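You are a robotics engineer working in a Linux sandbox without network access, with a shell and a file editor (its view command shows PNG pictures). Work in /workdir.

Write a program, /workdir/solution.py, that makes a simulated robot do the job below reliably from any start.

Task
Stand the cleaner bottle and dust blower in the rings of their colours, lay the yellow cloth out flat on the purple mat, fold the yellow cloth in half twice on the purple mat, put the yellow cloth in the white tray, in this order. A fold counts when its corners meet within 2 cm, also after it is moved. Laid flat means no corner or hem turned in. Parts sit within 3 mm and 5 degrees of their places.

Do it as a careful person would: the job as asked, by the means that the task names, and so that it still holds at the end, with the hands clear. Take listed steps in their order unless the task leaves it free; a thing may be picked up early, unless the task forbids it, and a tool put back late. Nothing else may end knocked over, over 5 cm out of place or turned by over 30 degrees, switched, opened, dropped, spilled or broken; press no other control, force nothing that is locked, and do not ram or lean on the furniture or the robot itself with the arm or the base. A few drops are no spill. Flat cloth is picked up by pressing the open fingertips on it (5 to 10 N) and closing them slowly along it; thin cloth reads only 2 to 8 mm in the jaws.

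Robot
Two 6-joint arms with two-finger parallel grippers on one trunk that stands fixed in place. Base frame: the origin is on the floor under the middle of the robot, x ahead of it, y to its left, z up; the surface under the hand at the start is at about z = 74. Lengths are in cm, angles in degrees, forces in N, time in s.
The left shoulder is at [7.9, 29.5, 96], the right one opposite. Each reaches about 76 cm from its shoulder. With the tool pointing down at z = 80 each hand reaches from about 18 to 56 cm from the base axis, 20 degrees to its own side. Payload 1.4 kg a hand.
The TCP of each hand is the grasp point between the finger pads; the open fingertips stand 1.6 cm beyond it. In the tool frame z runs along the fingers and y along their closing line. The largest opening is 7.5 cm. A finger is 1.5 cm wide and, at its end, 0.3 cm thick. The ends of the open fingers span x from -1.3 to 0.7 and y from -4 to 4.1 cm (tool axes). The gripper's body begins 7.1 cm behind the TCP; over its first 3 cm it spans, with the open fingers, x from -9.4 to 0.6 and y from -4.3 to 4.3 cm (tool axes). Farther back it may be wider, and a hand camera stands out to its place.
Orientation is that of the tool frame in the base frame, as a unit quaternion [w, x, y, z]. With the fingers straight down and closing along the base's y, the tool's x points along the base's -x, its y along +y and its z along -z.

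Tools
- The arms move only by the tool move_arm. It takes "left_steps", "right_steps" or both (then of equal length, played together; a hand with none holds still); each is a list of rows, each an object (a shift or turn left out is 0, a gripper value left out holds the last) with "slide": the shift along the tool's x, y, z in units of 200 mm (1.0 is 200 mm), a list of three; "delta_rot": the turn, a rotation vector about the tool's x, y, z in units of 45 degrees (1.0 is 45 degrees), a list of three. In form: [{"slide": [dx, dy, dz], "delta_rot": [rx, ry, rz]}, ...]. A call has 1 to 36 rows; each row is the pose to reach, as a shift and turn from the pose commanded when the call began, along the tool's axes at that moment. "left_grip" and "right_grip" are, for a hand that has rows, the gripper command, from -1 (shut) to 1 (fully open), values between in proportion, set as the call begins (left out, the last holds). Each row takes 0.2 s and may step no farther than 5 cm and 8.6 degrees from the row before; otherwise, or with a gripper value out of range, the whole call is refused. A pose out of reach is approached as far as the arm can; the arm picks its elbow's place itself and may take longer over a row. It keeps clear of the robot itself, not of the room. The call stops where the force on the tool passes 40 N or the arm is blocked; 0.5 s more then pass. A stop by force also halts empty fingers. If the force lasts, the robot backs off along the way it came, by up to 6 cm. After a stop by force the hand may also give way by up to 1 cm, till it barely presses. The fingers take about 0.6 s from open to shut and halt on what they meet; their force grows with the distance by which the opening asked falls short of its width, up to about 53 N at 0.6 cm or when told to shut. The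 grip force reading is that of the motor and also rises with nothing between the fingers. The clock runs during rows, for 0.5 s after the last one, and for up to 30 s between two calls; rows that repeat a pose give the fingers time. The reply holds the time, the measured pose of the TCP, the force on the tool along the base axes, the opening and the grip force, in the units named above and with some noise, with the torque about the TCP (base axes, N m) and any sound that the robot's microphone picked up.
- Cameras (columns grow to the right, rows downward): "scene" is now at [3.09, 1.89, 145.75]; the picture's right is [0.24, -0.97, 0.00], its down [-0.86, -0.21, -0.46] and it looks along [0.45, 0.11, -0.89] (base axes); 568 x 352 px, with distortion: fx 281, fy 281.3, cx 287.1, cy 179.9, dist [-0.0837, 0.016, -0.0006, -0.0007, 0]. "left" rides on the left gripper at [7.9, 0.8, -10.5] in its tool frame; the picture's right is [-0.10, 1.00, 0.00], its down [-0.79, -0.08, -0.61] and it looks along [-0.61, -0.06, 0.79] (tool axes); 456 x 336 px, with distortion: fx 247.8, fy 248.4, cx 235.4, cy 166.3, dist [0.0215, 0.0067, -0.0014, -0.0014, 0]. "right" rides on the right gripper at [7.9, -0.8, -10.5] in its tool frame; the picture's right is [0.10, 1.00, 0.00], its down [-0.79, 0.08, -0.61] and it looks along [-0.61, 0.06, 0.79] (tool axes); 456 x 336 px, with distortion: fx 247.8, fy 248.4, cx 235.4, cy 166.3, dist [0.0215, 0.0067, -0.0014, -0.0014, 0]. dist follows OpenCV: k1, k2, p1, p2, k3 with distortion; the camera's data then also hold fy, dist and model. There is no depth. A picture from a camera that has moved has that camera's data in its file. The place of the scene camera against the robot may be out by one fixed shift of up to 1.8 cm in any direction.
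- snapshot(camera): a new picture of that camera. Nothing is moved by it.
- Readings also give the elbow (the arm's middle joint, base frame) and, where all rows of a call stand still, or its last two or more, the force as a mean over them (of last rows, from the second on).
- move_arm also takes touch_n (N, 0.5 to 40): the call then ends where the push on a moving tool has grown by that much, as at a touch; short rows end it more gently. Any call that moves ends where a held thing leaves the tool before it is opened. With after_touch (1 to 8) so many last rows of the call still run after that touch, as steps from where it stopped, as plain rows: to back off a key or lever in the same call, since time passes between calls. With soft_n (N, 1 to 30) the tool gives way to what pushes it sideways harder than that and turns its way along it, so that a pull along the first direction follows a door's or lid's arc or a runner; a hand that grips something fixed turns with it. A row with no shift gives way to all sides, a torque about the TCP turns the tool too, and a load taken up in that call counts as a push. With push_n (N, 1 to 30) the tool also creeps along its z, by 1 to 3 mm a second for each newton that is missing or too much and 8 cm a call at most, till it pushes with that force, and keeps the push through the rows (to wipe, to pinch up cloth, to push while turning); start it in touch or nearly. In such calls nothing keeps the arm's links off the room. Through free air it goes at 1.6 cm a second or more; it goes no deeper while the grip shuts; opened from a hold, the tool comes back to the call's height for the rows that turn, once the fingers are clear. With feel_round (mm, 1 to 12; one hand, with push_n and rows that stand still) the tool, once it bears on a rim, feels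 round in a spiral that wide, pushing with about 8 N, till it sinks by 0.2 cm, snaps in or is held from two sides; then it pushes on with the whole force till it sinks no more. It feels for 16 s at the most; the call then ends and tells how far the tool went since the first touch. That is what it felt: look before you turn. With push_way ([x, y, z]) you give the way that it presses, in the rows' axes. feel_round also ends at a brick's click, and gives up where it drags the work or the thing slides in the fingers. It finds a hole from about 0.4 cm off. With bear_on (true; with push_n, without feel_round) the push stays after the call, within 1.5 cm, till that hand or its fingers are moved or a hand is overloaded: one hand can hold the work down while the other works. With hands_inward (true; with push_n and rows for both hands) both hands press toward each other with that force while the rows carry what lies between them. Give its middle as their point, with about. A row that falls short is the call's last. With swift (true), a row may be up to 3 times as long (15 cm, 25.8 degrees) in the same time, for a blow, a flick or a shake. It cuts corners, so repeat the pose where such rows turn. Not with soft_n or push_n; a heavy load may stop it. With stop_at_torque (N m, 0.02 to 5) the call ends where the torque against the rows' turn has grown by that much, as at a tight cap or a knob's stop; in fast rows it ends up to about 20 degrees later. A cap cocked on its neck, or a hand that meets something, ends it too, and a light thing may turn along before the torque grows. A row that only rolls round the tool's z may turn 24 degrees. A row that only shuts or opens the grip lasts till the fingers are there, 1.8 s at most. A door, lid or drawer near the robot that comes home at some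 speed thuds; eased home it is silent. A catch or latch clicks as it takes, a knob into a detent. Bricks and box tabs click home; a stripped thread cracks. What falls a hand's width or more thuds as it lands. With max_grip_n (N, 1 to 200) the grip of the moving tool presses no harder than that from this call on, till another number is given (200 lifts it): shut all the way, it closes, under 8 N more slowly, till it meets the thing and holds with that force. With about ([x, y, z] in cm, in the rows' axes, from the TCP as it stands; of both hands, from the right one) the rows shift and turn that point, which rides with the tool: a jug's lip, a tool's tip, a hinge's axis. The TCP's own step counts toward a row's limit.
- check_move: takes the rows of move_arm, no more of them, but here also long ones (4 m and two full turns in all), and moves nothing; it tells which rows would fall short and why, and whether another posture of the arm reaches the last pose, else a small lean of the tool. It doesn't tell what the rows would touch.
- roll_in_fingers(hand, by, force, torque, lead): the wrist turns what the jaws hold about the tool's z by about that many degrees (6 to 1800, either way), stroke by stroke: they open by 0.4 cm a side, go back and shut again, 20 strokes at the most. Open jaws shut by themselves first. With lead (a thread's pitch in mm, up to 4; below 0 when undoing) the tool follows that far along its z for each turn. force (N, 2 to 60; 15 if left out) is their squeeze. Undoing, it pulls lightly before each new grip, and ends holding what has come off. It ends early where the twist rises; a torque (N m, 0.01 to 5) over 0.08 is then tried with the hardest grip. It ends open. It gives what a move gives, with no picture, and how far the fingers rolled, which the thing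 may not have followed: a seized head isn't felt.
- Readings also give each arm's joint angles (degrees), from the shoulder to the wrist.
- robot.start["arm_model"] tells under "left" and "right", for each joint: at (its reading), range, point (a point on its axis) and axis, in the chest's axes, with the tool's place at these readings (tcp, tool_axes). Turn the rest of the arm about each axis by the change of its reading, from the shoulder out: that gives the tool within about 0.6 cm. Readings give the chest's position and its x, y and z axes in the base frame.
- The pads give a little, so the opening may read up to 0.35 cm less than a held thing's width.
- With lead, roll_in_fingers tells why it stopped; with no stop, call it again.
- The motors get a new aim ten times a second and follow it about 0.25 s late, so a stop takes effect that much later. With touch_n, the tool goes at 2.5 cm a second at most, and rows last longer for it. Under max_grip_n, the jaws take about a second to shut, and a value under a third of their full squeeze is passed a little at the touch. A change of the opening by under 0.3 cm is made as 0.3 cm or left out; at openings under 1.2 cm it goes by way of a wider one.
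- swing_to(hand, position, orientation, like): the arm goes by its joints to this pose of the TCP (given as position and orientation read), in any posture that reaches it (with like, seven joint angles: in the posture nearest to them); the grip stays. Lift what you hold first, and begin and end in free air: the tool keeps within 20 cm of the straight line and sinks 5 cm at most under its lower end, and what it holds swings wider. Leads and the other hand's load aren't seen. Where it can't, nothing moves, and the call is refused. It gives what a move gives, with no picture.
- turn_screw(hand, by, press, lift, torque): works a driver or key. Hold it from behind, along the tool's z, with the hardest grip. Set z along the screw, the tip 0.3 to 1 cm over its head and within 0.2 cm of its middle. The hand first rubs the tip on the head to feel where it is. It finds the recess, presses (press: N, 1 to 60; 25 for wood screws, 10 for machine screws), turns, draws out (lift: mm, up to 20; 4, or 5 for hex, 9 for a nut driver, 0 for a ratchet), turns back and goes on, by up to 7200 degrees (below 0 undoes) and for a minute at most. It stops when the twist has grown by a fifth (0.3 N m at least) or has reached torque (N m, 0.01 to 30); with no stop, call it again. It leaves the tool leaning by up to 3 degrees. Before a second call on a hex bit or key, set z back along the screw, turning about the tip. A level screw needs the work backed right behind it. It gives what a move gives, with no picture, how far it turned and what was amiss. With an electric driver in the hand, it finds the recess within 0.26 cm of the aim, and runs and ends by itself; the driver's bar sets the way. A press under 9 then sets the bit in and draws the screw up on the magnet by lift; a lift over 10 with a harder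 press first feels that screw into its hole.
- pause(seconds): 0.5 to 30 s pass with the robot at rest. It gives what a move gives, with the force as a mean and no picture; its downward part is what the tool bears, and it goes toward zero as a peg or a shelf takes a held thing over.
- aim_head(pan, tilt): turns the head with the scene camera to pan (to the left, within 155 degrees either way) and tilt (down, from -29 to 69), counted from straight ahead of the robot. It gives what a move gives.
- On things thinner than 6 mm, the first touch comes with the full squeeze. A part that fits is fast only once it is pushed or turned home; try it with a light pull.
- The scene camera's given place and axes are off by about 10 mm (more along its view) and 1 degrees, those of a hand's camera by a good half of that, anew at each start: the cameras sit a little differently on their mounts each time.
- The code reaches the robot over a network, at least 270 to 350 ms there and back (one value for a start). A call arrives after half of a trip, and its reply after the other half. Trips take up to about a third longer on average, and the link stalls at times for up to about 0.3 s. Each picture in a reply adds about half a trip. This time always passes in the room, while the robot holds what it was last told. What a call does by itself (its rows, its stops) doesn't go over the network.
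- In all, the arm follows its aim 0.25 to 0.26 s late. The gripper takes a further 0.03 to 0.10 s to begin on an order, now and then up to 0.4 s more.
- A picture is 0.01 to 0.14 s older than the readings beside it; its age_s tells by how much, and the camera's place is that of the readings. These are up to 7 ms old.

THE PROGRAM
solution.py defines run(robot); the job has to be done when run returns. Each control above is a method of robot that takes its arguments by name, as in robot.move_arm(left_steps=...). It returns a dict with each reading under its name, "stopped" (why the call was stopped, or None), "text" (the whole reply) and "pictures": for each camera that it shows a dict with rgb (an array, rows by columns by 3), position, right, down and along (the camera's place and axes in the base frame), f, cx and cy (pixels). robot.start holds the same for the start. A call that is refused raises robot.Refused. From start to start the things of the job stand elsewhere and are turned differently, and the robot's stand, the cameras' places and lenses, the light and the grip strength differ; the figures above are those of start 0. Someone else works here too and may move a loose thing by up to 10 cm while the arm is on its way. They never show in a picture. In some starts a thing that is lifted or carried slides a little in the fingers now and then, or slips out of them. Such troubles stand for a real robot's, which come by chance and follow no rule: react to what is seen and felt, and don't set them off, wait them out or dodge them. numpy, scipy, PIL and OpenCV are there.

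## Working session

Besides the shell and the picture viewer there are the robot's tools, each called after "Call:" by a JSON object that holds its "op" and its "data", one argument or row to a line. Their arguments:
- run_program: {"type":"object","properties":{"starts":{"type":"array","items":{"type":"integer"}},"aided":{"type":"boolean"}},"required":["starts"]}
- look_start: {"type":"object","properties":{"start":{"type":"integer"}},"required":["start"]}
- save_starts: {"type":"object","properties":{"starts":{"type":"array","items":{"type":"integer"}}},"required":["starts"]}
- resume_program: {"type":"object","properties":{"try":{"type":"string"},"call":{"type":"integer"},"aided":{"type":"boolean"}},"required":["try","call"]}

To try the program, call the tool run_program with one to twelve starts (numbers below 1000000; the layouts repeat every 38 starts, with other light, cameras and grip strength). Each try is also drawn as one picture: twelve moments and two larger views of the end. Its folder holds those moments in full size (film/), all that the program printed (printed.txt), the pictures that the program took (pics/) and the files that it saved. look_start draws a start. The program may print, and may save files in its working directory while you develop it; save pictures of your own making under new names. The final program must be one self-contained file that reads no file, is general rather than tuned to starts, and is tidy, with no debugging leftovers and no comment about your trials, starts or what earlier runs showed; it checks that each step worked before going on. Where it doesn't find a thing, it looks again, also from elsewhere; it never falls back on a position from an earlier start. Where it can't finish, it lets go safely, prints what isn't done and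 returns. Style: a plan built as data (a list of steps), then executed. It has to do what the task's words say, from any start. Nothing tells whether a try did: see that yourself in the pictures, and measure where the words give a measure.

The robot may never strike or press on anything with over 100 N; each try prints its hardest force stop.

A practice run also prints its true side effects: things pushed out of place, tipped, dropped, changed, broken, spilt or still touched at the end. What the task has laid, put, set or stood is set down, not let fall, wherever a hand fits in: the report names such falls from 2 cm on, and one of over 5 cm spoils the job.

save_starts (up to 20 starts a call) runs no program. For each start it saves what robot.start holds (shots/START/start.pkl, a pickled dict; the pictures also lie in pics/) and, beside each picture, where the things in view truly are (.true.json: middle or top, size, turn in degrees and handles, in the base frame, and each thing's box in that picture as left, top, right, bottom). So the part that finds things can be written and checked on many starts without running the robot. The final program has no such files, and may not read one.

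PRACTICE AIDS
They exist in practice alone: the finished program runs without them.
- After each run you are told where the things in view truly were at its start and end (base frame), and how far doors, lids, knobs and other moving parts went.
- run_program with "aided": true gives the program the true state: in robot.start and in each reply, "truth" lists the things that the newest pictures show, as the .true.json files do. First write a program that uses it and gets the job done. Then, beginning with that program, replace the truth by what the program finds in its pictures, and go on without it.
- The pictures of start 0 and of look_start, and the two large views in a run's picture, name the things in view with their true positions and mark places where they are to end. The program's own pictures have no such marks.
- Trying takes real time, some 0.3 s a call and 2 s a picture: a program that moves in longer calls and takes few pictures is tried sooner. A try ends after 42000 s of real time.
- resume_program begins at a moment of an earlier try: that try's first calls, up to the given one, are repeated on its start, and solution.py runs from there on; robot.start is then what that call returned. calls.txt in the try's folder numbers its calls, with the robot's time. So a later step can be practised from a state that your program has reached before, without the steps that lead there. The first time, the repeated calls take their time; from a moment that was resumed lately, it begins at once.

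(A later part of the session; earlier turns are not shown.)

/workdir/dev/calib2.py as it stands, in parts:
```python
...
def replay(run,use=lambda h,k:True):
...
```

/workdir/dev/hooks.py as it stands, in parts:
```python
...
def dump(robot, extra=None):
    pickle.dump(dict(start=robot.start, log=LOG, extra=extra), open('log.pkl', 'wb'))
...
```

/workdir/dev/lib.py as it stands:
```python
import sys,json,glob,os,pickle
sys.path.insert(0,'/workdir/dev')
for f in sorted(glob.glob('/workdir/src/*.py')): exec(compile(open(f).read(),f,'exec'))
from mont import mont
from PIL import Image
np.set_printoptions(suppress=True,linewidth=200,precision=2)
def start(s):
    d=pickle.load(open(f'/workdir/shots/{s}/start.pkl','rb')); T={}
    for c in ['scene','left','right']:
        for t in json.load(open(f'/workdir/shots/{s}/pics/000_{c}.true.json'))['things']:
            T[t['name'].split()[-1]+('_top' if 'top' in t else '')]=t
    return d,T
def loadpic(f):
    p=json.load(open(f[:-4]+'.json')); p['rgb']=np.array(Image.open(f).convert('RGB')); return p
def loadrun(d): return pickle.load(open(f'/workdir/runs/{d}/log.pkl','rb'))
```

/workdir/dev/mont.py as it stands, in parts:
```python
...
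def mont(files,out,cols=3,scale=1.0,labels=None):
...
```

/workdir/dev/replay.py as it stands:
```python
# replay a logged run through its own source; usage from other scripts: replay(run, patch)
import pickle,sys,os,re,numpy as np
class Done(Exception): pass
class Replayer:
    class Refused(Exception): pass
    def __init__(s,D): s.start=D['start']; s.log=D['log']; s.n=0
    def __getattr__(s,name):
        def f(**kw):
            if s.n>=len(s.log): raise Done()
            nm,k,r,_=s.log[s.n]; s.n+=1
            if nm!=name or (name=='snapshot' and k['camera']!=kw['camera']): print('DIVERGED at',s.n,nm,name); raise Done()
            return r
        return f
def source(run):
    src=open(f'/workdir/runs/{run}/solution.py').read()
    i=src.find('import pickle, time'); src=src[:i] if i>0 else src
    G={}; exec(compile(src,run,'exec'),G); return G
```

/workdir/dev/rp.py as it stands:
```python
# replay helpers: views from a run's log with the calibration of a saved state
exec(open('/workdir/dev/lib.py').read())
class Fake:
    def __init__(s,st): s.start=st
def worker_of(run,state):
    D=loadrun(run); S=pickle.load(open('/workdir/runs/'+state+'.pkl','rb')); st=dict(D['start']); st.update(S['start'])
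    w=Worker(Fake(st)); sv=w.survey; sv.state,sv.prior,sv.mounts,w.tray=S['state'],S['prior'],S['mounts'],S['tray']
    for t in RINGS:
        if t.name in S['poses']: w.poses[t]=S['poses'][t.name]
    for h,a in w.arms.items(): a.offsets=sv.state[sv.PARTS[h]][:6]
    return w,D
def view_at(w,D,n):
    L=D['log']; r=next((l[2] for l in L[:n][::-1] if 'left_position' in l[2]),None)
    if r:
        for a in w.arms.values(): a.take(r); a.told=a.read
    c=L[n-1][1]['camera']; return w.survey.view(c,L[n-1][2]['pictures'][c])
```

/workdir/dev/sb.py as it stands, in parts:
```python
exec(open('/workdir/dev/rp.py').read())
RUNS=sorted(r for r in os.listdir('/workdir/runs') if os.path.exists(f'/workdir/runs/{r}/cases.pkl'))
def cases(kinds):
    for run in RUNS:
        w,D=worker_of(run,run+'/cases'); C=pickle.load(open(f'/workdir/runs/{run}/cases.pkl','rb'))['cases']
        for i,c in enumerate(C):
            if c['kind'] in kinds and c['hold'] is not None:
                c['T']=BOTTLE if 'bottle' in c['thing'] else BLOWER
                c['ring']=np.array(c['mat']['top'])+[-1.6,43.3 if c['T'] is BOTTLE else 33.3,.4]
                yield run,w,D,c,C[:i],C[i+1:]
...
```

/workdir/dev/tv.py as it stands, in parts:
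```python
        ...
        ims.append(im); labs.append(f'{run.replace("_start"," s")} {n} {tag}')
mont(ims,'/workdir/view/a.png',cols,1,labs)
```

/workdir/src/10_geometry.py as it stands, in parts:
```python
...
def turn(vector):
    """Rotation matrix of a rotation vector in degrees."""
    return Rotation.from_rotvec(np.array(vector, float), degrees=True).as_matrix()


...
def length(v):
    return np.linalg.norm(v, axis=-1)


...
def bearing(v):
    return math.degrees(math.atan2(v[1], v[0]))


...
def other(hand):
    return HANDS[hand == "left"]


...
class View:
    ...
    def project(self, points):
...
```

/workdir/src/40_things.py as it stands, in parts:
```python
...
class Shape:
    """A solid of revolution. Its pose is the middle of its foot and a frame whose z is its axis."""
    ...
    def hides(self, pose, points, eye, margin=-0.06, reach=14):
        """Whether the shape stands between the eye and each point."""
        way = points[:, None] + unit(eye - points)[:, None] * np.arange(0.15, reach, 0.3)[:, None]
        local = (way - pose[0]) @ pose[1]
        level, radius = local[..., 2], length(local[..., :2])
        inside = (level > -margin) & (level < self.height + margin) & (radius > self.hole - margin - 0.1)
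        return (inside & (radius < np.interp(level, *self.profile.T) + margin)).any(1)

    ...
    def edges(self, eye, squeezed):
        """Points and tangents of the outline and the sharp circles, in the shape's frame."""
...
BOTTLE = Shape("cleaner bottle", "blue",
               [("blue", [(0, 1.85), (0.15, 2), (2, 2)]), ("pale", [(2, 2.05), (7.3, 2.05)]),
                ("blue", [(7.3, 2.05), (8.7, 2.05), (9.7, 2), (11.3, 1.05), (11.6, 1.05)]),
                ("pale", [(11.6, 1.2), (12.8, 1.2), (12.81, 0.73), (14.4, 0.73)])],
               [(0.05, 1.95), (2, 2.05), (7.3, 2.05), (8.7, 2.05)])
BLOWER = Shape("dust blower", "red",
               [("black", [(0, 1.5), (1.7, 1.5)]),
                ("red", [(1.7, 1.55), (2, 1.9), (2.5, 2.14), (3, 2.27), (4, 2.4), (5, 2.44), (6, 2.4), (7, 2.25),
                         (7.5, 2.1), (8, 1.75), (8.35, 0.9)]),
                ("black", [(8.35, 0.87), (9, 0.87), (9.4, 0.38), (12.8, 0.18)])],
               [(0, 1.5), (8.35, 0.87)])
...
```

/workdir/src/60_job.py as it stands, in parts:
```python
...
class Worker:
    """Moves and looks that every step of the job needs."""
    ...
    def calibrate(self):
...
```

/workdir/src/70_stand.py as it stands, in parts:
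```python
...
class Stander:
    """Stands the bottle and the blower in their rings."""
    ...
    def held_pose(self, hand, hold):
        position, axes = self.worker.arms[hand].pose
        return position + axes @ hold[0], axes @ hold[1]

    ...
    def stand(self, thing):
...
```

Call:
{"op": "run_program", "data": {
  "starts": [1,12,21,34,8,2],
  "aided": true
}}

```text
start 1: the program ran to its end; ended at 219 s after 139 calls; force stops 0; side effects: none; picture: runs/109_start1/film.png
truly, at the start (base frame, cm): blue screen cleaner bottle middle [46.8, 6.0, 81.2], turned 112.0 degrees; red dust blower middle [38.6, 17.0, 80.4], turned -73.0 degrees; yellow cloth middle [43.0, -30.8, 75.8], its own corners [[37.9, -27.2, 74.1], [36.4, -37.6, 74.4], [53.3, -30.5, 74.1], [43.7, -23.0, 74.1]], 26% lying open; purple mat top [49.6, -1.4, 74.0], turned -90.0 degrees; white tray top [31.8, 36.9, 74.4], turned -90.0 degrees; white tray middle [35.6, 36.9, 75.8], turned -90.0 degrees; red-taped hard disk middle [32.6, 64.8, 79.6], turned -90.0 degrees; disk holder middle [32.6, 64.8, 75.6], turned -90.0 degrees; hard disk middle [32.6, 78.2, 80.4], turned -90.0 degrees; blue hold-down bar middle [32.6, 84.8, 86.1], turned -90.0 degrees; disk dock middle [32.6, 84.8, 80.7], turned -90.0 degrees
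truly, at the end (base frame, cm): blue screen cleaner bottle middle [48.2, 41.9, 81.6], turned 143.0 degrees; red dust blower middle [48.0, 31.9, 80.8], turned -52.0 degrees; yellow cloth middle [43.0, -30.8, 75.8], its own corners [[37.9, -27.2, 74.1], [36.4, -37.6, 74.4], [53.3, -30.5, 74.1], [43.7, -23.0, 74.1]], 26% lying open; purple mat top [49.6, -1.4, 74.0], turned -90.0 degrees; white tray top [31.8, 36.9, 74.4], turned -90.0 degrees; white tray middle [35.6, 36.9, 75.8], turned -90.0 degrees; red-taped hard disk middle [32.6, 64.8, 79.6], turned -90.0 degrees; disk holder middle [32.6, 64.8, 75.6], turned -90.0 degrees

start 12: the program ran to its end; ended at 167 s after 113 calls; force stops 0; side effects: none; picture: runs/109_start12/film.png
truly, at the start (base frame, cm): blue screen cleaner bottle middle [56.1, 5.6, 81.2], turned -9.0 degrees; red dust blower middle [31.3, 10.8, 80.4], turned -28.0 degrees; yellow cloth middle [50.2, -32.2, 75.8], its own corners [[45.2, -29.0, 74.1], [43.9, -39.7, 74.2], [57.2, -31.7, 74.1], [50.3, -22.8, 74.2]], 27% lying open; purple mat top [54.6, 3.6, 74.0], turned -90.0 degrees; white tray top [36.8, 41.9, 74.4], turned -90.0 degrees; white tray middle [40.6, 41.9, 75.8], turned -90.0 degrees
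truly, at the end (base frame, cm): blue screen cleaner bottle middle [51.0, 16.0, 81.2], turned -1.0 degrees; red dust blower middle [31.3, 10.8, 80.4], turned -28.0 degrees; yellow cloth middle [50.2, -32.2, 75.8], its own corners [[45.2, -29.0, 74.1], [43.9, -39.7, 74.2], [57.2, -31.7, 74.1], [50.3, -22.8, 74.2]], 27% lying open; purple mat top [54.6, 3.6, 74.0], turned -90.0 degrees; white tray top [36.8, 41.9, 74.4], turned -90.0 degrees; white tray middle [40.6, 41.9, 75.8], turned -90.0 degrees; red-taped hard disk middle [37.6, 69.8, 79.6], turned -90.0 degrees; disk holder middle [37.6, 69.8, 75.6], turned -90.0 degrees

start 21: the program ran to its end; ended at 172 s after 112 calls; force stops 0; side effects: none; picture: runs/109_start21/film.png
truly, at the start (base frame, cm): blue screen cleaner bottle middle [41.0, 13.5, 81.2], turned -9.0 degrees; red dust blower middle [52.7, 16.5, 80.4], turned 133.0 degrees; yellow cloth middle [47.1, -31.4, 75.6], its own corners [[43.0, -27.0, 74.1], [39.8, -37.8, 74.1], [54.7, -30.5, 74.1], [50.8, -23.4, 74.2]], 24% lying open; purple mat top [59.6, 3.6, 74.0], turned -90.0 degrees; white tray top [41.8, 41.9, 74.4], turned -90.0 degrees; white tray middle [45.6, 41.9, 75.8], turned -90.0 degrees
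truly, at the end (base frame, cm): blue screen cleaner bottle middle [49.9, 3.5, 81.2], turned -21.0 degrees; red dust blower middle [52.7, 16.5, 80.4], turned 133.0 degrees; yellow cloth middle [47.1, -31.4, 75.6], its own corners [[43.0, -27.0, 74.1], [39.8, -37.8, 74.1], [54.7, -30.5, 74.1], [50.8, -23.4, 74.2]], 24% lying open; purple mat top [59.6, 3.6, 74.0], turned -90.0 degrees; white tray top [41.8, 41.9, 74.4], turned -90.0 degrees; white tray middle [45.6, 41.9, 75.8], turned -90.0 degrees; red-taped hard disk middle [42.6, 69.8, 79.6], turned -90.0 degrees; disk holder middle [42.6, 69.8, 75.6], turned -90.0 degrees

start 34: the program ran to its end; ended at 174 s after 112 calls; force stops 0; side effects: none; picture: runs/109_start34/film.png
truly, at the start (base frame, cm): blue screen cleaner bottle middle [40.5, 5.3, 81.2], turned 10.0 degrees; red dust blower middle [51.0, -4.6, 80.4], turned -152.0 degrees; yellow cloth middle [43.6, -36.0, 75.8], its own corners [[37.7, -33.3, 74.1], [38.3, -43.9, 74.2], [51.7, -34.0, 74.1], [43.3, -26.7, 74.1]], 27% lying open; purple mat top [54.6, -1.4, 74.0], turned -90.0 degrees; white tray top [36.8, 36.9, 74.4], turned -90.0 degrees; white tray middle [40.6, 36.9, 75.8], turned -90.0 degrees; red-taped hard disk middle [37.6, 64.8, 79.6], turned -90.0 degrees; disk holder middle [37.6, 64.8, 75.6], turned -90.0 degrees; hard disk middle [37.6, 78.2, 80.4], turned -90.0 degrees; blue hold-down bar middle [37.6, 84.8, 86.1], turned -90.0 degrees
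truly, at the end (base frame, cm): blue screen cleaner bottle middle [50.1, 10.6, 81.2], turned 21.0 degrees; red dust blower middle [51.0, -4.6, 80.4], turned -152.0 degrees; yellow cloth middle [43.6, -36.0, 75.8], its own corners [[37.7, -33.3, 74.1], [38.3, -43.9, 74.2], [51.7, -34.0, 74.1], [43.3, -26.7, 74.1]], 27% lying open; purple mat top [54.6, -1.4, 74.0], turned -90.0 degrees; white tray top [36.8, 36.9, 74.4], turned -90.0 degrees; white tray middle [40.6, 36.9, 75.8], turned -90.0 degrees; red-taped hard disk middle [37.6, 64.8, 79.6], turned -90.0 degrees; disk holder middle [37.6, 64.8, 75.6], turned -90.0 degrees

start 8: the program ran to its end; ended at 170 s after 113 calls; force stops 0; side effects: none; picture: runs/109_start8/film.png
truly, at the start (base frame, cm): blue screen cleaner bottle middle [37.3, 6.0, 81.2], turned -162.0 degrees; red dust blower middle [41.3, 19.5, 80.4], turned -7.0 degrees; yellow cloth middle [39.0, -26.7, 75.8], its own corners [[33.2, -24.3, 74.1], [33.0, -34.9, 74.1], [47.1, -24.6, 74.1], [37.1, -18.3, 74.4]], 30% lying open; purple mat top [54.6, 8.6, 74.0], turned -90.0 degrees; white tray top [36.8, 46.9, 74.4], turned -90.0 degrees; white tray middle [40.6, 46.9, 75.8], turned -90.0 degrees
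truly, at the end (base frame, cm): blue screen cleaner bottle middle [56.7, 20.6, 81.2], turned -150.0 degrees; red dust blower middle [41.3, 19.5, 80.4], turned -7.0 degrees; yellow cloth middle [39.0, -26.7, 75.8], its own corners [[33.2, -24.3, 74.1], [33.0, -34.9, 74.1], [47.1, -24.6, 74.1], [37.1, -18.3, 74.4]], 30% lying open; purple mat top [54.6, 8.6, 74.0], turned -90.0 degrees; white tray top [36.8, 46.9, 74.4], turned -90.0 degrees; white tray middle [40.6, 46.9, 75.8], turned -90.0 degrees; red-taped hard disk middle [37.6, 74.8, 79.6], turned -90.0 degrees

start 2: the program ran to its end; ended at 194 s after 132 calls; force stops 0; side effects: none; picture: runs/109_start2/film.png
truly, at the start (base frame, cm): blue screen cleaner bottle middle [45.7, 18.4, 81.2], turned -124.0 degrees; red dust blower middle [41.2, 10.5, 80.4], turned -105.0 degrees; yellow cloth middle [36.3, -31.6, 75.8], its own corners [[31.9, -27.4, 74.1], [27.0, -36.3, 75.2], [46.6, -33.2, 74.1], [37.3, -23.3, 74.1]], 25% lying open; purple mat top [49.6, 8.6, 74.0], turned -90.0 degrees; white tray top [31.8, 46.9, 74.4], turned -90.0 degrees; white tray middle [35.6, 46.9, 75.8], turned -90.0 degrees; red-taped hard disk middle [32.6, 74.8, 79.6], turned -90.0 degrees; disk holder middle [32.6, 74.8, 75.6], turned -90.0 degrees
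truly, at the end (base frame, cm): blue screen cleaner bottle middle [60.0, 24.8, 81.2], turned -53.0 degrees; red dust blower middle [41.2, 10.5, 80.4], turned -105.0 degrees; yellow cloth middle [36.3, -31.6, 75.8], its own corners [[31.9, -27.4, 74.1], [27.0, -36.3, 75.2], [46.6, -33.2, 74.1], [37.3, -23.3, 74.1]], 25% lying open; purple mat top [49.6, 8.6, 74.0], turned -90.0 degrees; white tray top [31.8, 46.9, 74.4], turned -90.0 degrees; white tray middle [35.6, 46.9, 75.8], turned -90.0 degrees; disk holder middle [32.6, 74.8, 75.6], turned -90.0 degrees
```

```bash
cd /workdir; for s in 1 12 21 34 8 2; do echo "=== $s"; cut -c1-200 runs/109_start$s/dbg.txt | sed 's/  */ /g'; done
```

```text
=== 1
[42] -- locate cleaner bottle [46.5 5.9 81.2] [-0. -0. 1.] true {'centre': [46.8, 6.0, 81.2], 'tilt': 0} t=70
[52] -- pick left ([ 2.66 -0. 7.3 ], R(z=[-0.35 0.01 -0.94]))
[56] sight shares [0.55 0.9 0.64 0.8 ] miss 0.94 hold [2.99 0.04 7.59] tilt [ 0. -2.] off [-0.47 -0.38 5.9 ] ERR [-0.17 -0.16 -0.1 ] true tilt 2
[59] sight shares [0.89 0.89 0.44 0.65] miss 0.96 hold [ 2.98 -0.09 7.59] tilt [2. 2.] off [-0.09 -0.2 3.81] ERR [-0.04 0.01 -0.1 ] true tilt 3
[62] sight shares [0.34 0.51 0.62 0.75] miss 1.16 hold [2.11 0.38 8.21] tilt [-5. -3.] off [ 0.73 0.55 -0.18] ERR [-0.13 -0.05 -0.22] true tilt 1
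[66] sight shares [0.33 0.61 0.38 0.8 ] miss 2.78 true tilt 6
[69] sight shares [0.36 0.83 0.42 0.81] miss 2.30 true tilt 6
[72] sight shares [0.89 0.8 0.69 0.8 ] miss 1.22 hold [ 3.04 -0.05 7.44] tilt [6. 3.] off [-0.72 -0.51 6.5 ] ERR [-0.08 0. 0.05] true tilt 7
[75] sight shares [0.83 0.89 0.73 0.52] miss -0.20 hold [ 3.01 -0.04 7.66] tilt [ 1. -0.] off [0.07 0.08 3.69] ERR [ 0.14 -0.02 -0.21] true tilt 1
[78] sight shares [0.42 0.46 0.65 0.69] miss 0.45 hold [1.96 0.35 8.17] tilt [-6. -3.] off [ 0.76 0.41 -0.1 ] ERR [ 0.03 0.01 -0.15] true tilt 1
[82] sight shares [0.33 0.7 0.44 0.77] miss 2.85 true tilt 6
[85] sight shares [0.91 0.81 0.76 0.79] miss 1.20 hold [ 2.99 -0.04 7.54] tilt [4. 3.] off [-0.85 -0.48 7.42] ERR [-0.07 -0.01 -0.01] true tilt 6
[88] sight shares [0.56 0.89 0.42 0.76] miss 2.14 true tilt 1
[91] sight shares [0.92 0.84 0.89 0.79] miss 0.81 hold [ 3. -0.08 7.57] tilt [0. 0.] off [0.16 0.01 6.3 ] ERR [-0.08 -0.08 -0. ] true tilt 1
[94] sight shares [0.67 0.86 0.87 0.78] miss 0.55 hold [3.05 0.01 7.6 ] tilt [ 1. -1.] off [-0.2 0.05 4.43] ERR [-0.03 -0.09 0.02] true tilt 1
[97] sight shares [0.58 0.47 0.64 0.79] miss 0.52 hold [ 2.28 -0.03 8. ] tilt [-3. 0.] off [ 0.55 -0.02 0.16] ERR [-0.06 -0.01 0.14] true tilt 1
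[97] -- set_down ring True True
[100] stands left True [0.83 0.7 0.16]
[101] stands right True [0.83 0.91 0.44]
[101] == stood cleaner bottle t=153
[104] -- locate dust blower [38.1 16.9 80.4] [ 0. -0. 1.] true {'centre': [38.6, 17.0, 80.4], 'tilt': 0} t=161
[114] -- pick left ([ 2.4 -0. 5.4], R(z=[-0.39 0.01 -0.92]))
[118] sight shares [0.46 0.87 0.96 0.83] miss -0.12 hold [ 2.25 -0.03 5.51] tilt [-0. -1.] off [-0.01 -2.44 4.84] ERR [ 0.13 -0.1 -0.06] true tilt 1
[121] sight shares [0.57 0.54 0.89 0.78] miss -3.00 true tilt 1
[124] sight shares [0.51 0.57 0.92 0.81] miss -2.64 true tilt 1
[127] sight shares [0.51 0.93 0.93 0.81] miss 0.18 hold [ 2.29 -0.04 5.39] tilt [ 0. -0.] off [-0.18 -0.02 5.32] ERR [ 0.14 -0.03 0.02] true tilt 1
[130] sight shares [0.54 0.93 0.85 0.8 ] miss -0.35 hold [2.18 0.02 5.44] tilt [ 0. -1.] off [0.06 0.08 2.75] ERR [0.17 0.02 0.05] true tilt 1
[133] sight shares [0.51 0.56 0.92 1. ] miss -1.61 hold [ 2.15 -0.29 5.64] tilt [1. 1.] off [ 0.1 -0.33 0.03] ERR [ 0.23 -0.17 0.02] true tilt 0
[133] -- set_down ring True True
[136] stands left True [0.84 0.86 0.03]
[137] stands right True [0.66 0.88 0.28]
[137] == stood dust blower t=211
[137] saved stood
[139] == END t=219
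=== 12
[43] -- locate cleaner bottle [55.2 6.4 81.2] [ 0. -0. 1.] true {'centre': [56.1, 5.6, 81.2], 'tilt': 0} t=70
[53] -- pick left ([2.91 0. 7.43], R(z=[-0.36 -0.02 -0.93]))
[57] sight shares [0.25 0.85 0.47 0.85] miss 4.39 true tilt 1
[60] sight shares [0.82 0.76 0.49 0.87] miss 2.14 true tilt 1
[63] sight shares [0.29 0.87 0.51 0.85] miss 2.84 true tilt 1
[66] sight shares [0.25 0.81 0.48 0.83] miss 2.72 true tilt 2
[69] sight shares [0.28 0.74 0.43 0.83] miss 3.84 true tilt 2
[72] sight shares [0.29 0.86 0.49 0.83] miss 2.79 true tilt 2
[75] sight shares [0.24 0.83 0.49 0.84] miss 2.65 true tilt 2
[78] sight shares [0.85 0.76 0.46 0.84] miss 2.52 true tilt 2
[81] sight shares [0.23 0.87 0.47 0.8 ] miss 4.29 true tilt 2
[84] sight shares [0.29 0.83 0.46 0.81] miss 2.64 true tilt 2
[87] sight shares [0.28 0.8 0.49 0.8 ] miss 3.68 true tilt 2
[90] sight shares [0.28 0.82 0.47 0.8 ] miss 4.26 true tilt 2
[93] sight shares [0.32 0.84 0.46 0.79] miss 2.45 true tilt 2
[96] sight shares [0.27 0.81 0.5 0.81] miss 4.06 true tilt 2
[98] -- set_down ring True False
[103] sight shares [0.86 0.96] miss 0.97 hold [2.51 0.1 7.13] tilt [1. 0.] true tilt 2
[106] sight shares [0.85 0.87] miss 1.11 hold [2.53 0.11 7.13] tilt [1. 0.] true tilt 2
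[109] sight shares [0.82 0.77] miss 1.08 hold [2.51 0.12 7.09] tilt [1. 0.] true tilt 2
[109] -- set_down ring False True
[113] CRASH Traceback (most recent call last):
 File "solution.py", line 2161, in run
 try: f(robot)
 ~^^^^^^^
 File "solution.py", line 1985, in run
 getattr(crafts[step.hand], step.act.__name__)(*step.arguments)
 ~~~~~~~~~~~~~~~~~~~~~~~~~~~~~~~~~~~~~~~~~~~~~^^^^^^^^^^^^^^^^^
 File "solution.py", line 2071, in g
 r = old(self, *a, **k); f(self, r, *a, **k); return r
 File "solution.py", line 1348, in stand
 self.locate(thing, attempt > 0)
 ~~~~~~~~~~~^^^^^^^^^^^^^^^^^^^^
 File "solution.py", line 2071, in g
 r = old(self, *a, **k); f(self, r, *a, **k); return r
 File "solution.py", line 1145, in locate
 hand, middle = HANDS[self.survey.to_mat(base)[1] > 0], base + frame[:, 2] * thing.middle
 ~~~~~^^^^^^^^^^^^^^^^^^^^^^^^^^^^^^^^^
TypeError: tuple indices must be integers or slices, not numpy.bool

[113] == END t=166
=== 21
[42] -- locate cleaner bottle [40.1 13.1 81.1] [ 0. -0. 1.] true {'centre': [41.0, 13.5, 81.2], 'tilt': 0} t=70
[52] -- pick left ([ 2.99 -0. 7.29], R(z=[-0.36 0. -0.93]))
[56] sight shares [0.27 0.88 0.37 0.77] miss 8.53 true tilt 1
[59] sight shares [0.42 0.88 0.86 0.74] miss 0.60 hold [ 3.47 -0.02 6.93] tilt [2. 1.] off [-0.41 -0.33 4.75] ERR [ 0.06 -0.04 -0.06] true tilt 1
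[62] sight shares [0.59 0.83 0.44 0.75] miss 3.82 true tilt 0
[65] sight shares [0.21 0.85 0.14 0.77] miss -3.01 true tilt 1
[68] sight shares [0.37 0.88 0.47 0.72] miss 3.63 true tilt 0
[71] sight shares [0.24 0.84 0.5 0.74] miss 0.14 hold [ 3.68 -1.07 6.6 ] tilt [3. 8.] off [-0.27 -1.14 6.24] ERR [ 0.09 -0.28 -0.03] true tilt 1
[74] sight shares [0.3 0.59 0.41 0.81] miss 3.65 true tilt 8
[77] sight shares [0.23 0.77 0.79 0.74] miss 1.38 hold [ 3.61 -0.83 7. ] tilt [-1. 0.] off [-0.18 0.33 4.36] ERR [-0.02 0.08 -0.25] true tilt 8
[80] sight shares [0.23 0.71 0.27 0.75] miss -6.62 true tilt 8
[83] sight shares [0.3 0.79 0.63 0.74] miss 0.65 hold [ 3.62 -0.77 6.89] tilt [ 1. -3.] off [-0.46 -0.09 6.77] ERR [-0.08 -0.29 -0.24] true tilt 8
[86] sight shares [0.87 0.8 0.48 0.74] miss 2.78 true tilt 5
[89] sight shares [0.32 0.83 0.66 0.76] miss 0.32 hold [ 3.5 -0.84 6.96] tilt [-1. 0.] off [-0.06 -0.23 5.86] ERR [-0.1 -0.44 -0.04] true tilt 6
[92] sight shares [0.89 0.77 0.83 0.8 ] miss 0.69 hold [3.47 0.03 7.35] tilt [-1. -5.] off [0.15 0.94 4.21] ERR [ 0.07 -0.09 -0.23] true tilt 5
[95] sight shares [0.33 0.86 0.22 0.77] miss -7.51 true tilt 0
[97] -- set_down ring True False
[102] sight shares [0.93 0.92] miss 0.19 hold [ 3.34 -0.05 7.39] tilt [ 1. -0.] true tilt 1
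[105] sight shares [0.79 0.91] miss 0.25 hold [3.35 0.01 7.34] tilt [ 1. -0.] true tilt 1
[108] sight shares [0.89 0.89] miss 0.20 hold [ 3.26 -0.03 7.36] tilt [ 1. -0.] true tilt 1
[108] -- set_down ring False True
[112] CRASH Traceback (most recent call last):
 File "solution.py", line 2161, in run
 try: f(robot)
 ~^^^^^^^
 File "solution.py", line 1985, in run
 getattr(crafts[step.hand], step.act.__name__)(*step.arguments)
 ~~~~~~~~~~~~~~~~~~~~~~~~~~~~~~~~~~~~~~~~~~~~~^^^^^^^^^^^^^^^^^
 File "solution.py", line 2071, in g
 r = old(self, *a, **k); f(self, r, *a, **k); return r
 File "solution.py", line 1348, in stand
 self.locate(thing, attempt > 0)
 ~~~~~~~~~~~^^^^^^^^^^^^^^^^^^^^
 File "solution.py", line 2071, in g
 r = old(self, *a, **k); f(self, r, *a, **k); return r
 File "solution.py", line 1145, in locate
 hand, middle = HANDS[self.survey.to_mat(base)[1] > 0], base + frame[:, 2] * thing.middle
 ~~~~~^^^^^^^^^^^^^^^^^^^^^^^^^^^^^^^^^
TypeError: tuple indices must be integers or slices, not numpy.bool

[112] == END t=171
=== 34
[42] -- locate cleaner bottle [39.9 4.8 81.2] [-0. 0. 1.] true {'centre': [40.5, 5.3, 81.2], 'tilt': 0} t=70
[52] -- pick left ([ 2.83 -0. 7.28], R(z=[-0.36 0.01 -0.93]))
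[56] sight shares [0.28 0.87 0.56 0.85] miss 3.75 true tilt 1
[59] sight shares [0.46 0.79 0.49 0.82] miss 2.90 true tilt 1
[62] sight shares [0.41 0.81 0.5 0.83] miss 2.61 true tilt 1
[65] sight shares [0.32 0.76 0.51 0.84] miss 3.83 true tilt 1
[68] sight shares [0.44 0.8 0.49 0.82] miss 3.08 true tilt 1
[71] sight shares [0.3 0.85 0.52 0.85] miss 2.46 true tilt 1
[74] sight shares [0.3 0.73 0.47 0.8 ] miss 3.69 true tilt 1
[77] sight shares [0.44 0.7 0.6 0.82] miss 3.01 true tilt 1
[80] sight shares [0.38 0.81 0.48 0.79] miss 3.36 true tilt 1
[83] sight shares [0.31 0.76 0.48 0.78] miss 4.03 true tilt 1
[86] sight shares [0.31 0.76 0.44 0.79] miss 4.47 true tilt 1
[89] sight shares [0.31 0.83 0.45 0.78] miss 3.53 true tilt 1
[92] sight shares [0.71 0.77 0.54 0.78] miss 2.28 true tilt 1
[95] sight shares [0.86 0.7 0.28 0.79] miss 4.32 true tilt 1
[97] -- set_down ring True False
[102] sight shares [0.9 0.9] miss -0.35 hold [3.39 0.02 7.24] tilt [ 2. -0.] true tilt 1
[105] sight shares [0.59 0.73] miss -0.45 hold [3.31 0.05 7.18] tilt [ 0. -2.] true tilt 1
[108] sight shares [0.81 0.83] miss -0.38 hold [3.35 0.01 7.12] tilt [2. 0.] true tilt 0
[108] -- set_down ring False True
[112] CRASH Traceback (most recent call last):
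 File "solution.py", line 2161, in run
 try: f(robot)
 ~^^^^^^^
 File "solution.py", line 1985, in run
 getattr(crafts[step.hand], step.act.__name__)(*step.arguments)
 ~~~~~~~~~~~~~~~~~~~~~~~~~~~~~~~~~~~~~~~~~~~~~^^^^^^^^^^^^^^^^^
 File "solution.py", line 2071, in g
 r = old(self, *a, **k); f(self, r, *a, **k); return r
 File "solution.py", line 1348, in stand
 self.locate(thing, attempt > 0)
 ~~~~~~~~~~~^^^^^^^^^^^^^^^^^^^^
 File "solution.py", line 2071, in g
 r = old(self, *a, **k); f(self, r, *a, **k); return r
 File "solution.py", line 1145, in locate
 hand, middle = HANDS[self.survey.to_mat(base)[1] > 0], base + frame[:, 2] * thing.middle
 ~~~~~^^^^^^^^^^^^^^^^^^^^^^^^^^^^^^^^^
TypeError: tuple indices must be integers or slices, not numpy.bool

[112] == END t=173
=== 8
[42] -- locate cleaner bottle [38.4 5.9 81.3] [-0. -0. 1.] true {'centre': [37.3, 6.0, 81.2], 'tilt': 0} t=67
[52] -- pick left ([ 3.08 -0. 7.18], R(z=[-0.38 0. -0.93]))
[56] sight shares [0.53 0.85 0.92 0.62] miss 0.47 hold [3.28 0.07 7.56] tilt [-1. 0.] off [0.86 0.62 5.18] ERR [-0.06 0.01 -0.12] true tilt 0
[59] sight shares [0.79 0.87 0.37 0.51] miss 3.81 true tilt 2
[62] sight shares [0.3 0.87 0.82 0.55] miss 1.09 hold [3.18 0.95 7.9 ] tilt [-2. -5.] off [0.25 0.81 5.82] ERR [-0.07 0.28 -0.42] true tilt 1
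[65] sight shares [0.29 0.87 0.47 0.56] miss 2.35 true tilt 6
[68] sight shares [0.29 0.82 0.49 0.55] miss 2.15 true tilt 6
[71] sight shares [0.64 0.9 0.78 0.56] miss 0.04 hold [3.22 0.19 7.66] tilt [3. 4.] off [ 0.07 -0.6 6.46] ERR [0.07 0.02 0.02] true tilt 6
[74] sight shares [0.3 0.87 0. 0.52] miss 6.09 true tilt 1
[77] sight shares [0.21 0.91 0.45 0.58] miss 2.19 true tilt 1
[80] sight shares [0.28 0.83 0.5 0.56] miss 2.84 true tilt 1
[83] sight shares [0.27 0.82 0.53 0.54] miss 2.86 true tilt 1
[86] sight shares [0.28 0.88 0.43 0.55] miss 3.82 true tilt 1
[89] sight shares [0.31 0.84 0.48 0.52] miss 2.46 true tilt 1
[92] sight shares [0.86 0.8 0.84 0.55] miss 0.60 hold [3.3 0.11 7.47] tilt [1. 1.] off [-0.79 -0.36 6.91] ERR [ 0.07 0.09 -0.09] true tilt 1
[95] sight shares [0.42 0.81 0.47 0.56] miss 3.95 true tilt 0
[97] -- set_down ring True False
[102] sight shares [0.63 0.78] miss -0.45 hold [3.31 0.06 6.98] tilt [ 1. -1.] true tilt 0
[105] sight shares [0.86 0.8 ] miss -0.53 hold [3.31 0.05 6.75] tilt [2. 1.] true tilt 0
[108] sight shares [0.83 0.82] miss -0.48 hold [ 3.35 -0. 6.81] tilt [2. 1.] true tilt 0
[108] -- set_down ring False True
[113] CRASH Traceback (most recent call last):
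 File "solution.py", line 2161, in run
 try: f(robot)
 ~^^^^^^^
 File "solution.py", line 1985, in run
 getattr(crafts[step.hand], step.act.__name__)(*step.arguments)
 ~~~~~~~~~~~~~~~~~~~~~~~~~~~~~~~~~~~~~~~~~~~~~^^^^^^^^^^^^^^^^^
 File "solution.py", line 2071, in g
 r = old(self, *a, **k); f(self, r, *a, **k); return r
 File "solution.py", line 1348, in stand
 self.locate(thing, attempt > 0)
 ~~~~~~~~~~~^^^^^^^^^^^^^^^^^^^^
 File "solution.py", line 2071, in g
 r = old(self, *a, **k); f(self, r, *a, **k); return r
 File "solution.py", line 1145, in locate
 hand, middle = HANDS[self.survey.to_mat(base)[1] > 0], base + frame[:, 2] * thing.middle
 ~~~~~^^^^^^^^^^^^^^^^^^^^^^^^^^^^^^^^^
TypeError: tuple indices must be integers or slices, not numpy.bool

[113] == END t=169
=== 2
[42] -- locate cleaner bottle [46.6 18.5 81.3] [0. 0. 1.] true {'centre': [45.7, 18.4, 81.2], 'tilt': 0} t=71
[52] -- pick left ([ 2.96 -0. 7.45], R(z=[-0.36 0. -0.93]))
[56] sight shares [0.42 0.77 0.88 0.79] miss 4.72 true tilt 1
[59] sight shares [0.37 0.73 0.76 0.79] miss 3.38 true tilt 1
[62] sight shares [0.37 0.73 0. 0.81] miss 8.65 true tilt 1
[65] sight shares [0.28 0.76 1. 0.81] miss 5.59 true tilt 1
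[68] sight shares [0.4 0.77 0.67 0.82] miss 2.38 true tilt 1
[71] sight shares [0.33 0.72 0.88 0.79] miss 4.32 true tilt 1
[74] sight shares [0.28 0.74 0.68 0.83] miss 5.10 true tilt 1
[77] sight shares [0.29 0.73 0.47 0.81] miss 3.10 true tilt 1
[80] sight shares [0.33 0.75 0. 0.82] miss 8.92 true tilt 1
[83] sight shares [0.34 0.73 0.88 0.83] miss 4.82 true tilt 1
[86] sight shares [0.33 0.71 0.65 0.8 ] miss 2.21 true tilt 1
[89] sight shares [0.39 0.73 0.88 0.8 ] miss 4.52 true tilt 1
[92] sight shares [0.34 0.46 0. 0.82] miss 11.47 true tilt 1
[95] sight shares [0.33 0.75 0.71 0.79] miss 2.24 true tilt 1
[97] -- set_down ring True False
[102] sight shares [0.32 0.3 ] miss 0.24 hold [ 5.14 -0.16 6.17] tilt [24. 1.] true tilt 1
[105] sight shares [0.22 0.39] miss 1.56 hold [ 5.63 -1.28 4.85] tilt [ 4. 10.] true tilt 23
[108] sight shares [0.27 0.45] miss 1.37 hold [ 5.4 -0.97 4.97] tilt [ 2. -1.] true tilt 28
[111] sight shares [0.26 0.51] miss 0.43 hold [5.15 0.83 6.23] tilt [-17. -16.] true tilt 27
[115] sight shares [0.24 0.35] miss 0.99 hold [5.68 0.88 6.08] tilt [14. -4.] true tilt 9
[118] sight shares [0.23 0.42] miss 1.20 hold [5.65 2.16 6.07] tilt [-0. -7.] true tilt 23
[122] sight shares [0.27 0.34] miss 0.72 hold [4.98 1.06 5.54] tilt [-6. 5.] true tilt 26
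[125] sight shares [0.22 0.33] miss 0.75 hold [5.29 1.49 5.97] tilt [-2. -2.] true tilt 18
[128] sight shares [0.26 0.38] miss 0.60 hold [5.97 1.13 5.4 ] tilt [4. 1.] true tilt 15
[128] -- set_down ring False True
[132] CRASH Traceback (most recent call last):
 File "solution.py", line 2161, in run
 try: f(robot)
 ~^^^^^^^
 File "solution.py", line 1985, in run
 getattr(crafts[step.hand], step.act.__name__)(*step.arguments)
 ~~~~~~~~~~~~~~~~~~~~~~~~~~~~~~~~~~~~~~~~~~~~~^^^^^^^^^^^^^^^^^
 File "solution.py", line 2071, in g
 r = old(self, *a, **k); f(self, r, *a, **k); return r
 File "solution.py", line 1348, in stand
 self.locate(thing, attempt > 0)
 ~~~~~~~~~~~^^^^^^^^^^^^^^^^^^^^
 File "solution.py", line 2071, in g
 r = old(self, *a, **k); f(self, r, *a, **k); return r
 File "solution.py", line 1145, in locate
 hand, middle = HANDS[self.survey.to_mat(base)[1] > 0], base + frame[:, 2] * thing.middle
 ~~~~~^^^^^^^^^^^^^^^^^^^^^^^^^^^^^^^^^
TypeError: tuple indices must be integers or slices, not numpy.bool

[132] == END t=193
```

```bash
cd /workdir && cat > dev/sc.py <<'EOF'
# collect sight cases of a run (own source) -> cases.pkl
exec(open('/workdir/dev/replay.py').read())
run=sys.argv[1]; G=source(run); globals().update({k:v for k,v in G.items() if not k.startswith('__')})
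run=sys.argv[1]
D=pickle.load(open(f'/workdir/runs/{run}/log.pkl','rb')); R=Replayer(D); w=Worker(R); S=Stander(w); cases=[]; PICK=[None]
mat=next(t for r in [D['start']]+[l[2] for l in D['log']] for t in r.get('truth',[]) if 'mat' in t['name'] and 'top' in t)
_s=Stander.sight; _p=Stander.pick
def pick(s,*a): PICK[0]=_p(s,*a); return PICK[0]
def sight(s,hand,thing,hold,spot=None):
    r=_s(s,hand,thing,hold,spot); t=next((t for l in R.log[R.n-2:R.n] for t in l[2].get('truth',[]) if thing.name in t['name']),None)
    cases.append(dict(kind='sight',n=R.n,hand=hand,thing=thing.name,hold=hold,spot=spot,picked=PICK[0],truth=t,mat=mat)); return r
Stander.sight=sight; Stander.pick=pick
try:
    w.calibrate()
    for t in (BOTTLE,BLOWER): S.stand(t)
except (Done,Trouble,TypeError) as e: pass
sv=w.survey
pickle.dump(dict(state=sv.state,prior=sv.prior,mounts=sv.mounts,tray=w.tray,poses={},start={k:v for k,v in D['start'].items() if k in('arm_model','chest position')},cases=cases),open(f'/workdir/runs/{run}/cases.pkl','wb'))
print(run,len(cases),end='; ')
EOF
ls runs | grep -E '^109_' | xargs -P2 -n1 python dev/sc.py
cat > dev/sd.py <<'EOF'
# run the current sight on stored cases: sd.py [draw] [picked] run[:n,n]...
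exec(open('/workdir/dev/rp.py').read())
args=sys.argv[1:]; DRAW='draw' in args; ims=[]; labs=[]; FITS=[]; ERRS=[]
_fit=Shape.fit
def fit(s,view,pose,*a,**k):
    r=_fit(s,view,pose,*a,**k); FITS.append((s,view,pose,r[1])); return r
Shape.fit=fit
for spec in [a for a in args if '_' in a]:
  pat,_,ns=spec.partition(':')
  for run in sorted(r for r in os.listdir('/workdir/runs') if (r==pat or pat.endswith('_') and r.startswith(pat))):
    w,D=worker_of(run,run+'/cases'); S=Stander(w)
    for c in pickle.load(open(f'/workdir/runs/{run}/cases.pkl','rb'))['cases']:
        if ns and str(c['n']) not in ns.split(','): continue
        T=BOTTLE if 'bottle' in c['thing'] else BLOWER; V={}
        for n in (c['n']-1,c['n']): v=view_at(w,D,n); V[v.name]=v
        w.survey.look=lambda h:V[h]; FITS.clear(); hand=c['hand']
        r=S.sight(hand,T,c['picked' if 'picked' in args else 'hold'],c['spot']); t=c['truth']; txt='%s %d %s sh %s miss %.2f'%(run[:3]+run[9:].rjust(3),c['n'],T.name[-3:],np.round(S.last[0],2),S.last[1]); bad=r is None
        if r:
            foot,frame=S.held_pose(hand,r[0]); A=turn([0,0,bearing(w.arms[hand].pose[1][:,1])-90]); tilt=np.degrees(np.arccos(min(1,frame[2,2])))
            txt+=' hold %s tilt %s true %d'%(r[0][0].round(1),np.degrees((frame[:,2]@A)[:2]).round(),t['tilt']); bad|=abs(tilt-t['tilt'])>3.5
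            if c['spot'] is not None:
                e=(foot+frame[:,2]*T.height/2-r[1]-(np.array(t['centre'])-c['mat']['top']-[-1.6,43.3 if T is BOTTLE else 33.3,.4]))@A; txt+=' h %.1f ERR %s'%(foot[2]-r[1][2],e); ERRS.append(e); bad|=length(e[:2])>.27
        if bad or 'all' in args or ns: print(' '.join(txt.split()))
        if DRAW:
            for h in (hand,other(hand)):
                v=V[h]; K=2 if h==hand else 4; im=cv2.resize(v.rgb,None,fx=K,fy=K,interpolation=cv2.INTER_CUBIC); im[cv2.resize(cv2.Canny(v.covered*255,50,100),None,fx=K,fy=K,interpolation=0)>0]=(0,255,255)
                last={}
                for s,view,a,b in FITS:
                    if view is v: last[s]=a,b
                for s,(a,b) in last.items():
                    for pose,col in ((a,(255,255,0)),(b,(0,255,0))):
                        P=s.edges((v.position-pose[0])@pose[1],(0,-1))[0]@pose[1].T+pose[0]; P=P[~s.hides(pose,P,v.position)]
                        for q in v.project(P): cv2.circle(im,tuple(((q+.5)*K-.5).round().astype(int).tolist()),1,col,-1)
                m=v.project(last[T][1][0]+last[T][1][1][:,2]*(2 if h==hand else 4))*K; x,y=int(np.clip(m[0]-140,0,im.shape[1]-280)),int(np.clip(m[1]-240,0,im.shape[0]-480))
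                ims.append(np.ascontiguousarray(im[y:y+480,x:x+280][::-1,::-1])); labs.append('%s %d'%(run,c['n']))
E=np.array(ERRS); print(len(E),'mean',E.mean(0),'std',E.std(0))
if DRAW: mont(ims,'/workdir/view/a.png',6,1,labs)
EOF
python dev/sd.py draw 109_start1:62,121,133 109_start12:57 109_start2:56,102
```

```text
109_start12 17; 109_start1 20; 109_start2 23; 109_start21 17; 109_start34 17; 109_start8 17; 109 1 62 tle sh [0.34 0.51 0.62 0.75] miss 1.16 hold [2.1 0.4 8.2] tilt [-5. -3.] true 1 h -0.2 ERR [-0.13 -0.05 -0.22]
109 1 121 wer sh [0.57 0.54 0.89 0.78] miss -3.00
109 1 133 wer sh [0.51 0.56 0.92 1. ] miss -1.61 hold [ 2.2 -0.3 5.6] tilt [1. 1.] true 0 h 0.0 ERR [ 0.23 -0.17 0.02]
109 12 57 tle sh [0.25 0.85 0.47 0.85] miss 4.39
109 2 56 tle sh [0.42 0.77 0.88 0.79] miss 4.72
109 2 102 tle sh [0.32 0.3 ] miss 0.24 hold [ 5.1 -0.2 6.2] tilt [24. 1.] true 1
2 mean [ 0.05 -0.11 -0.1 ] std [0.18 0.06 0.12]
```

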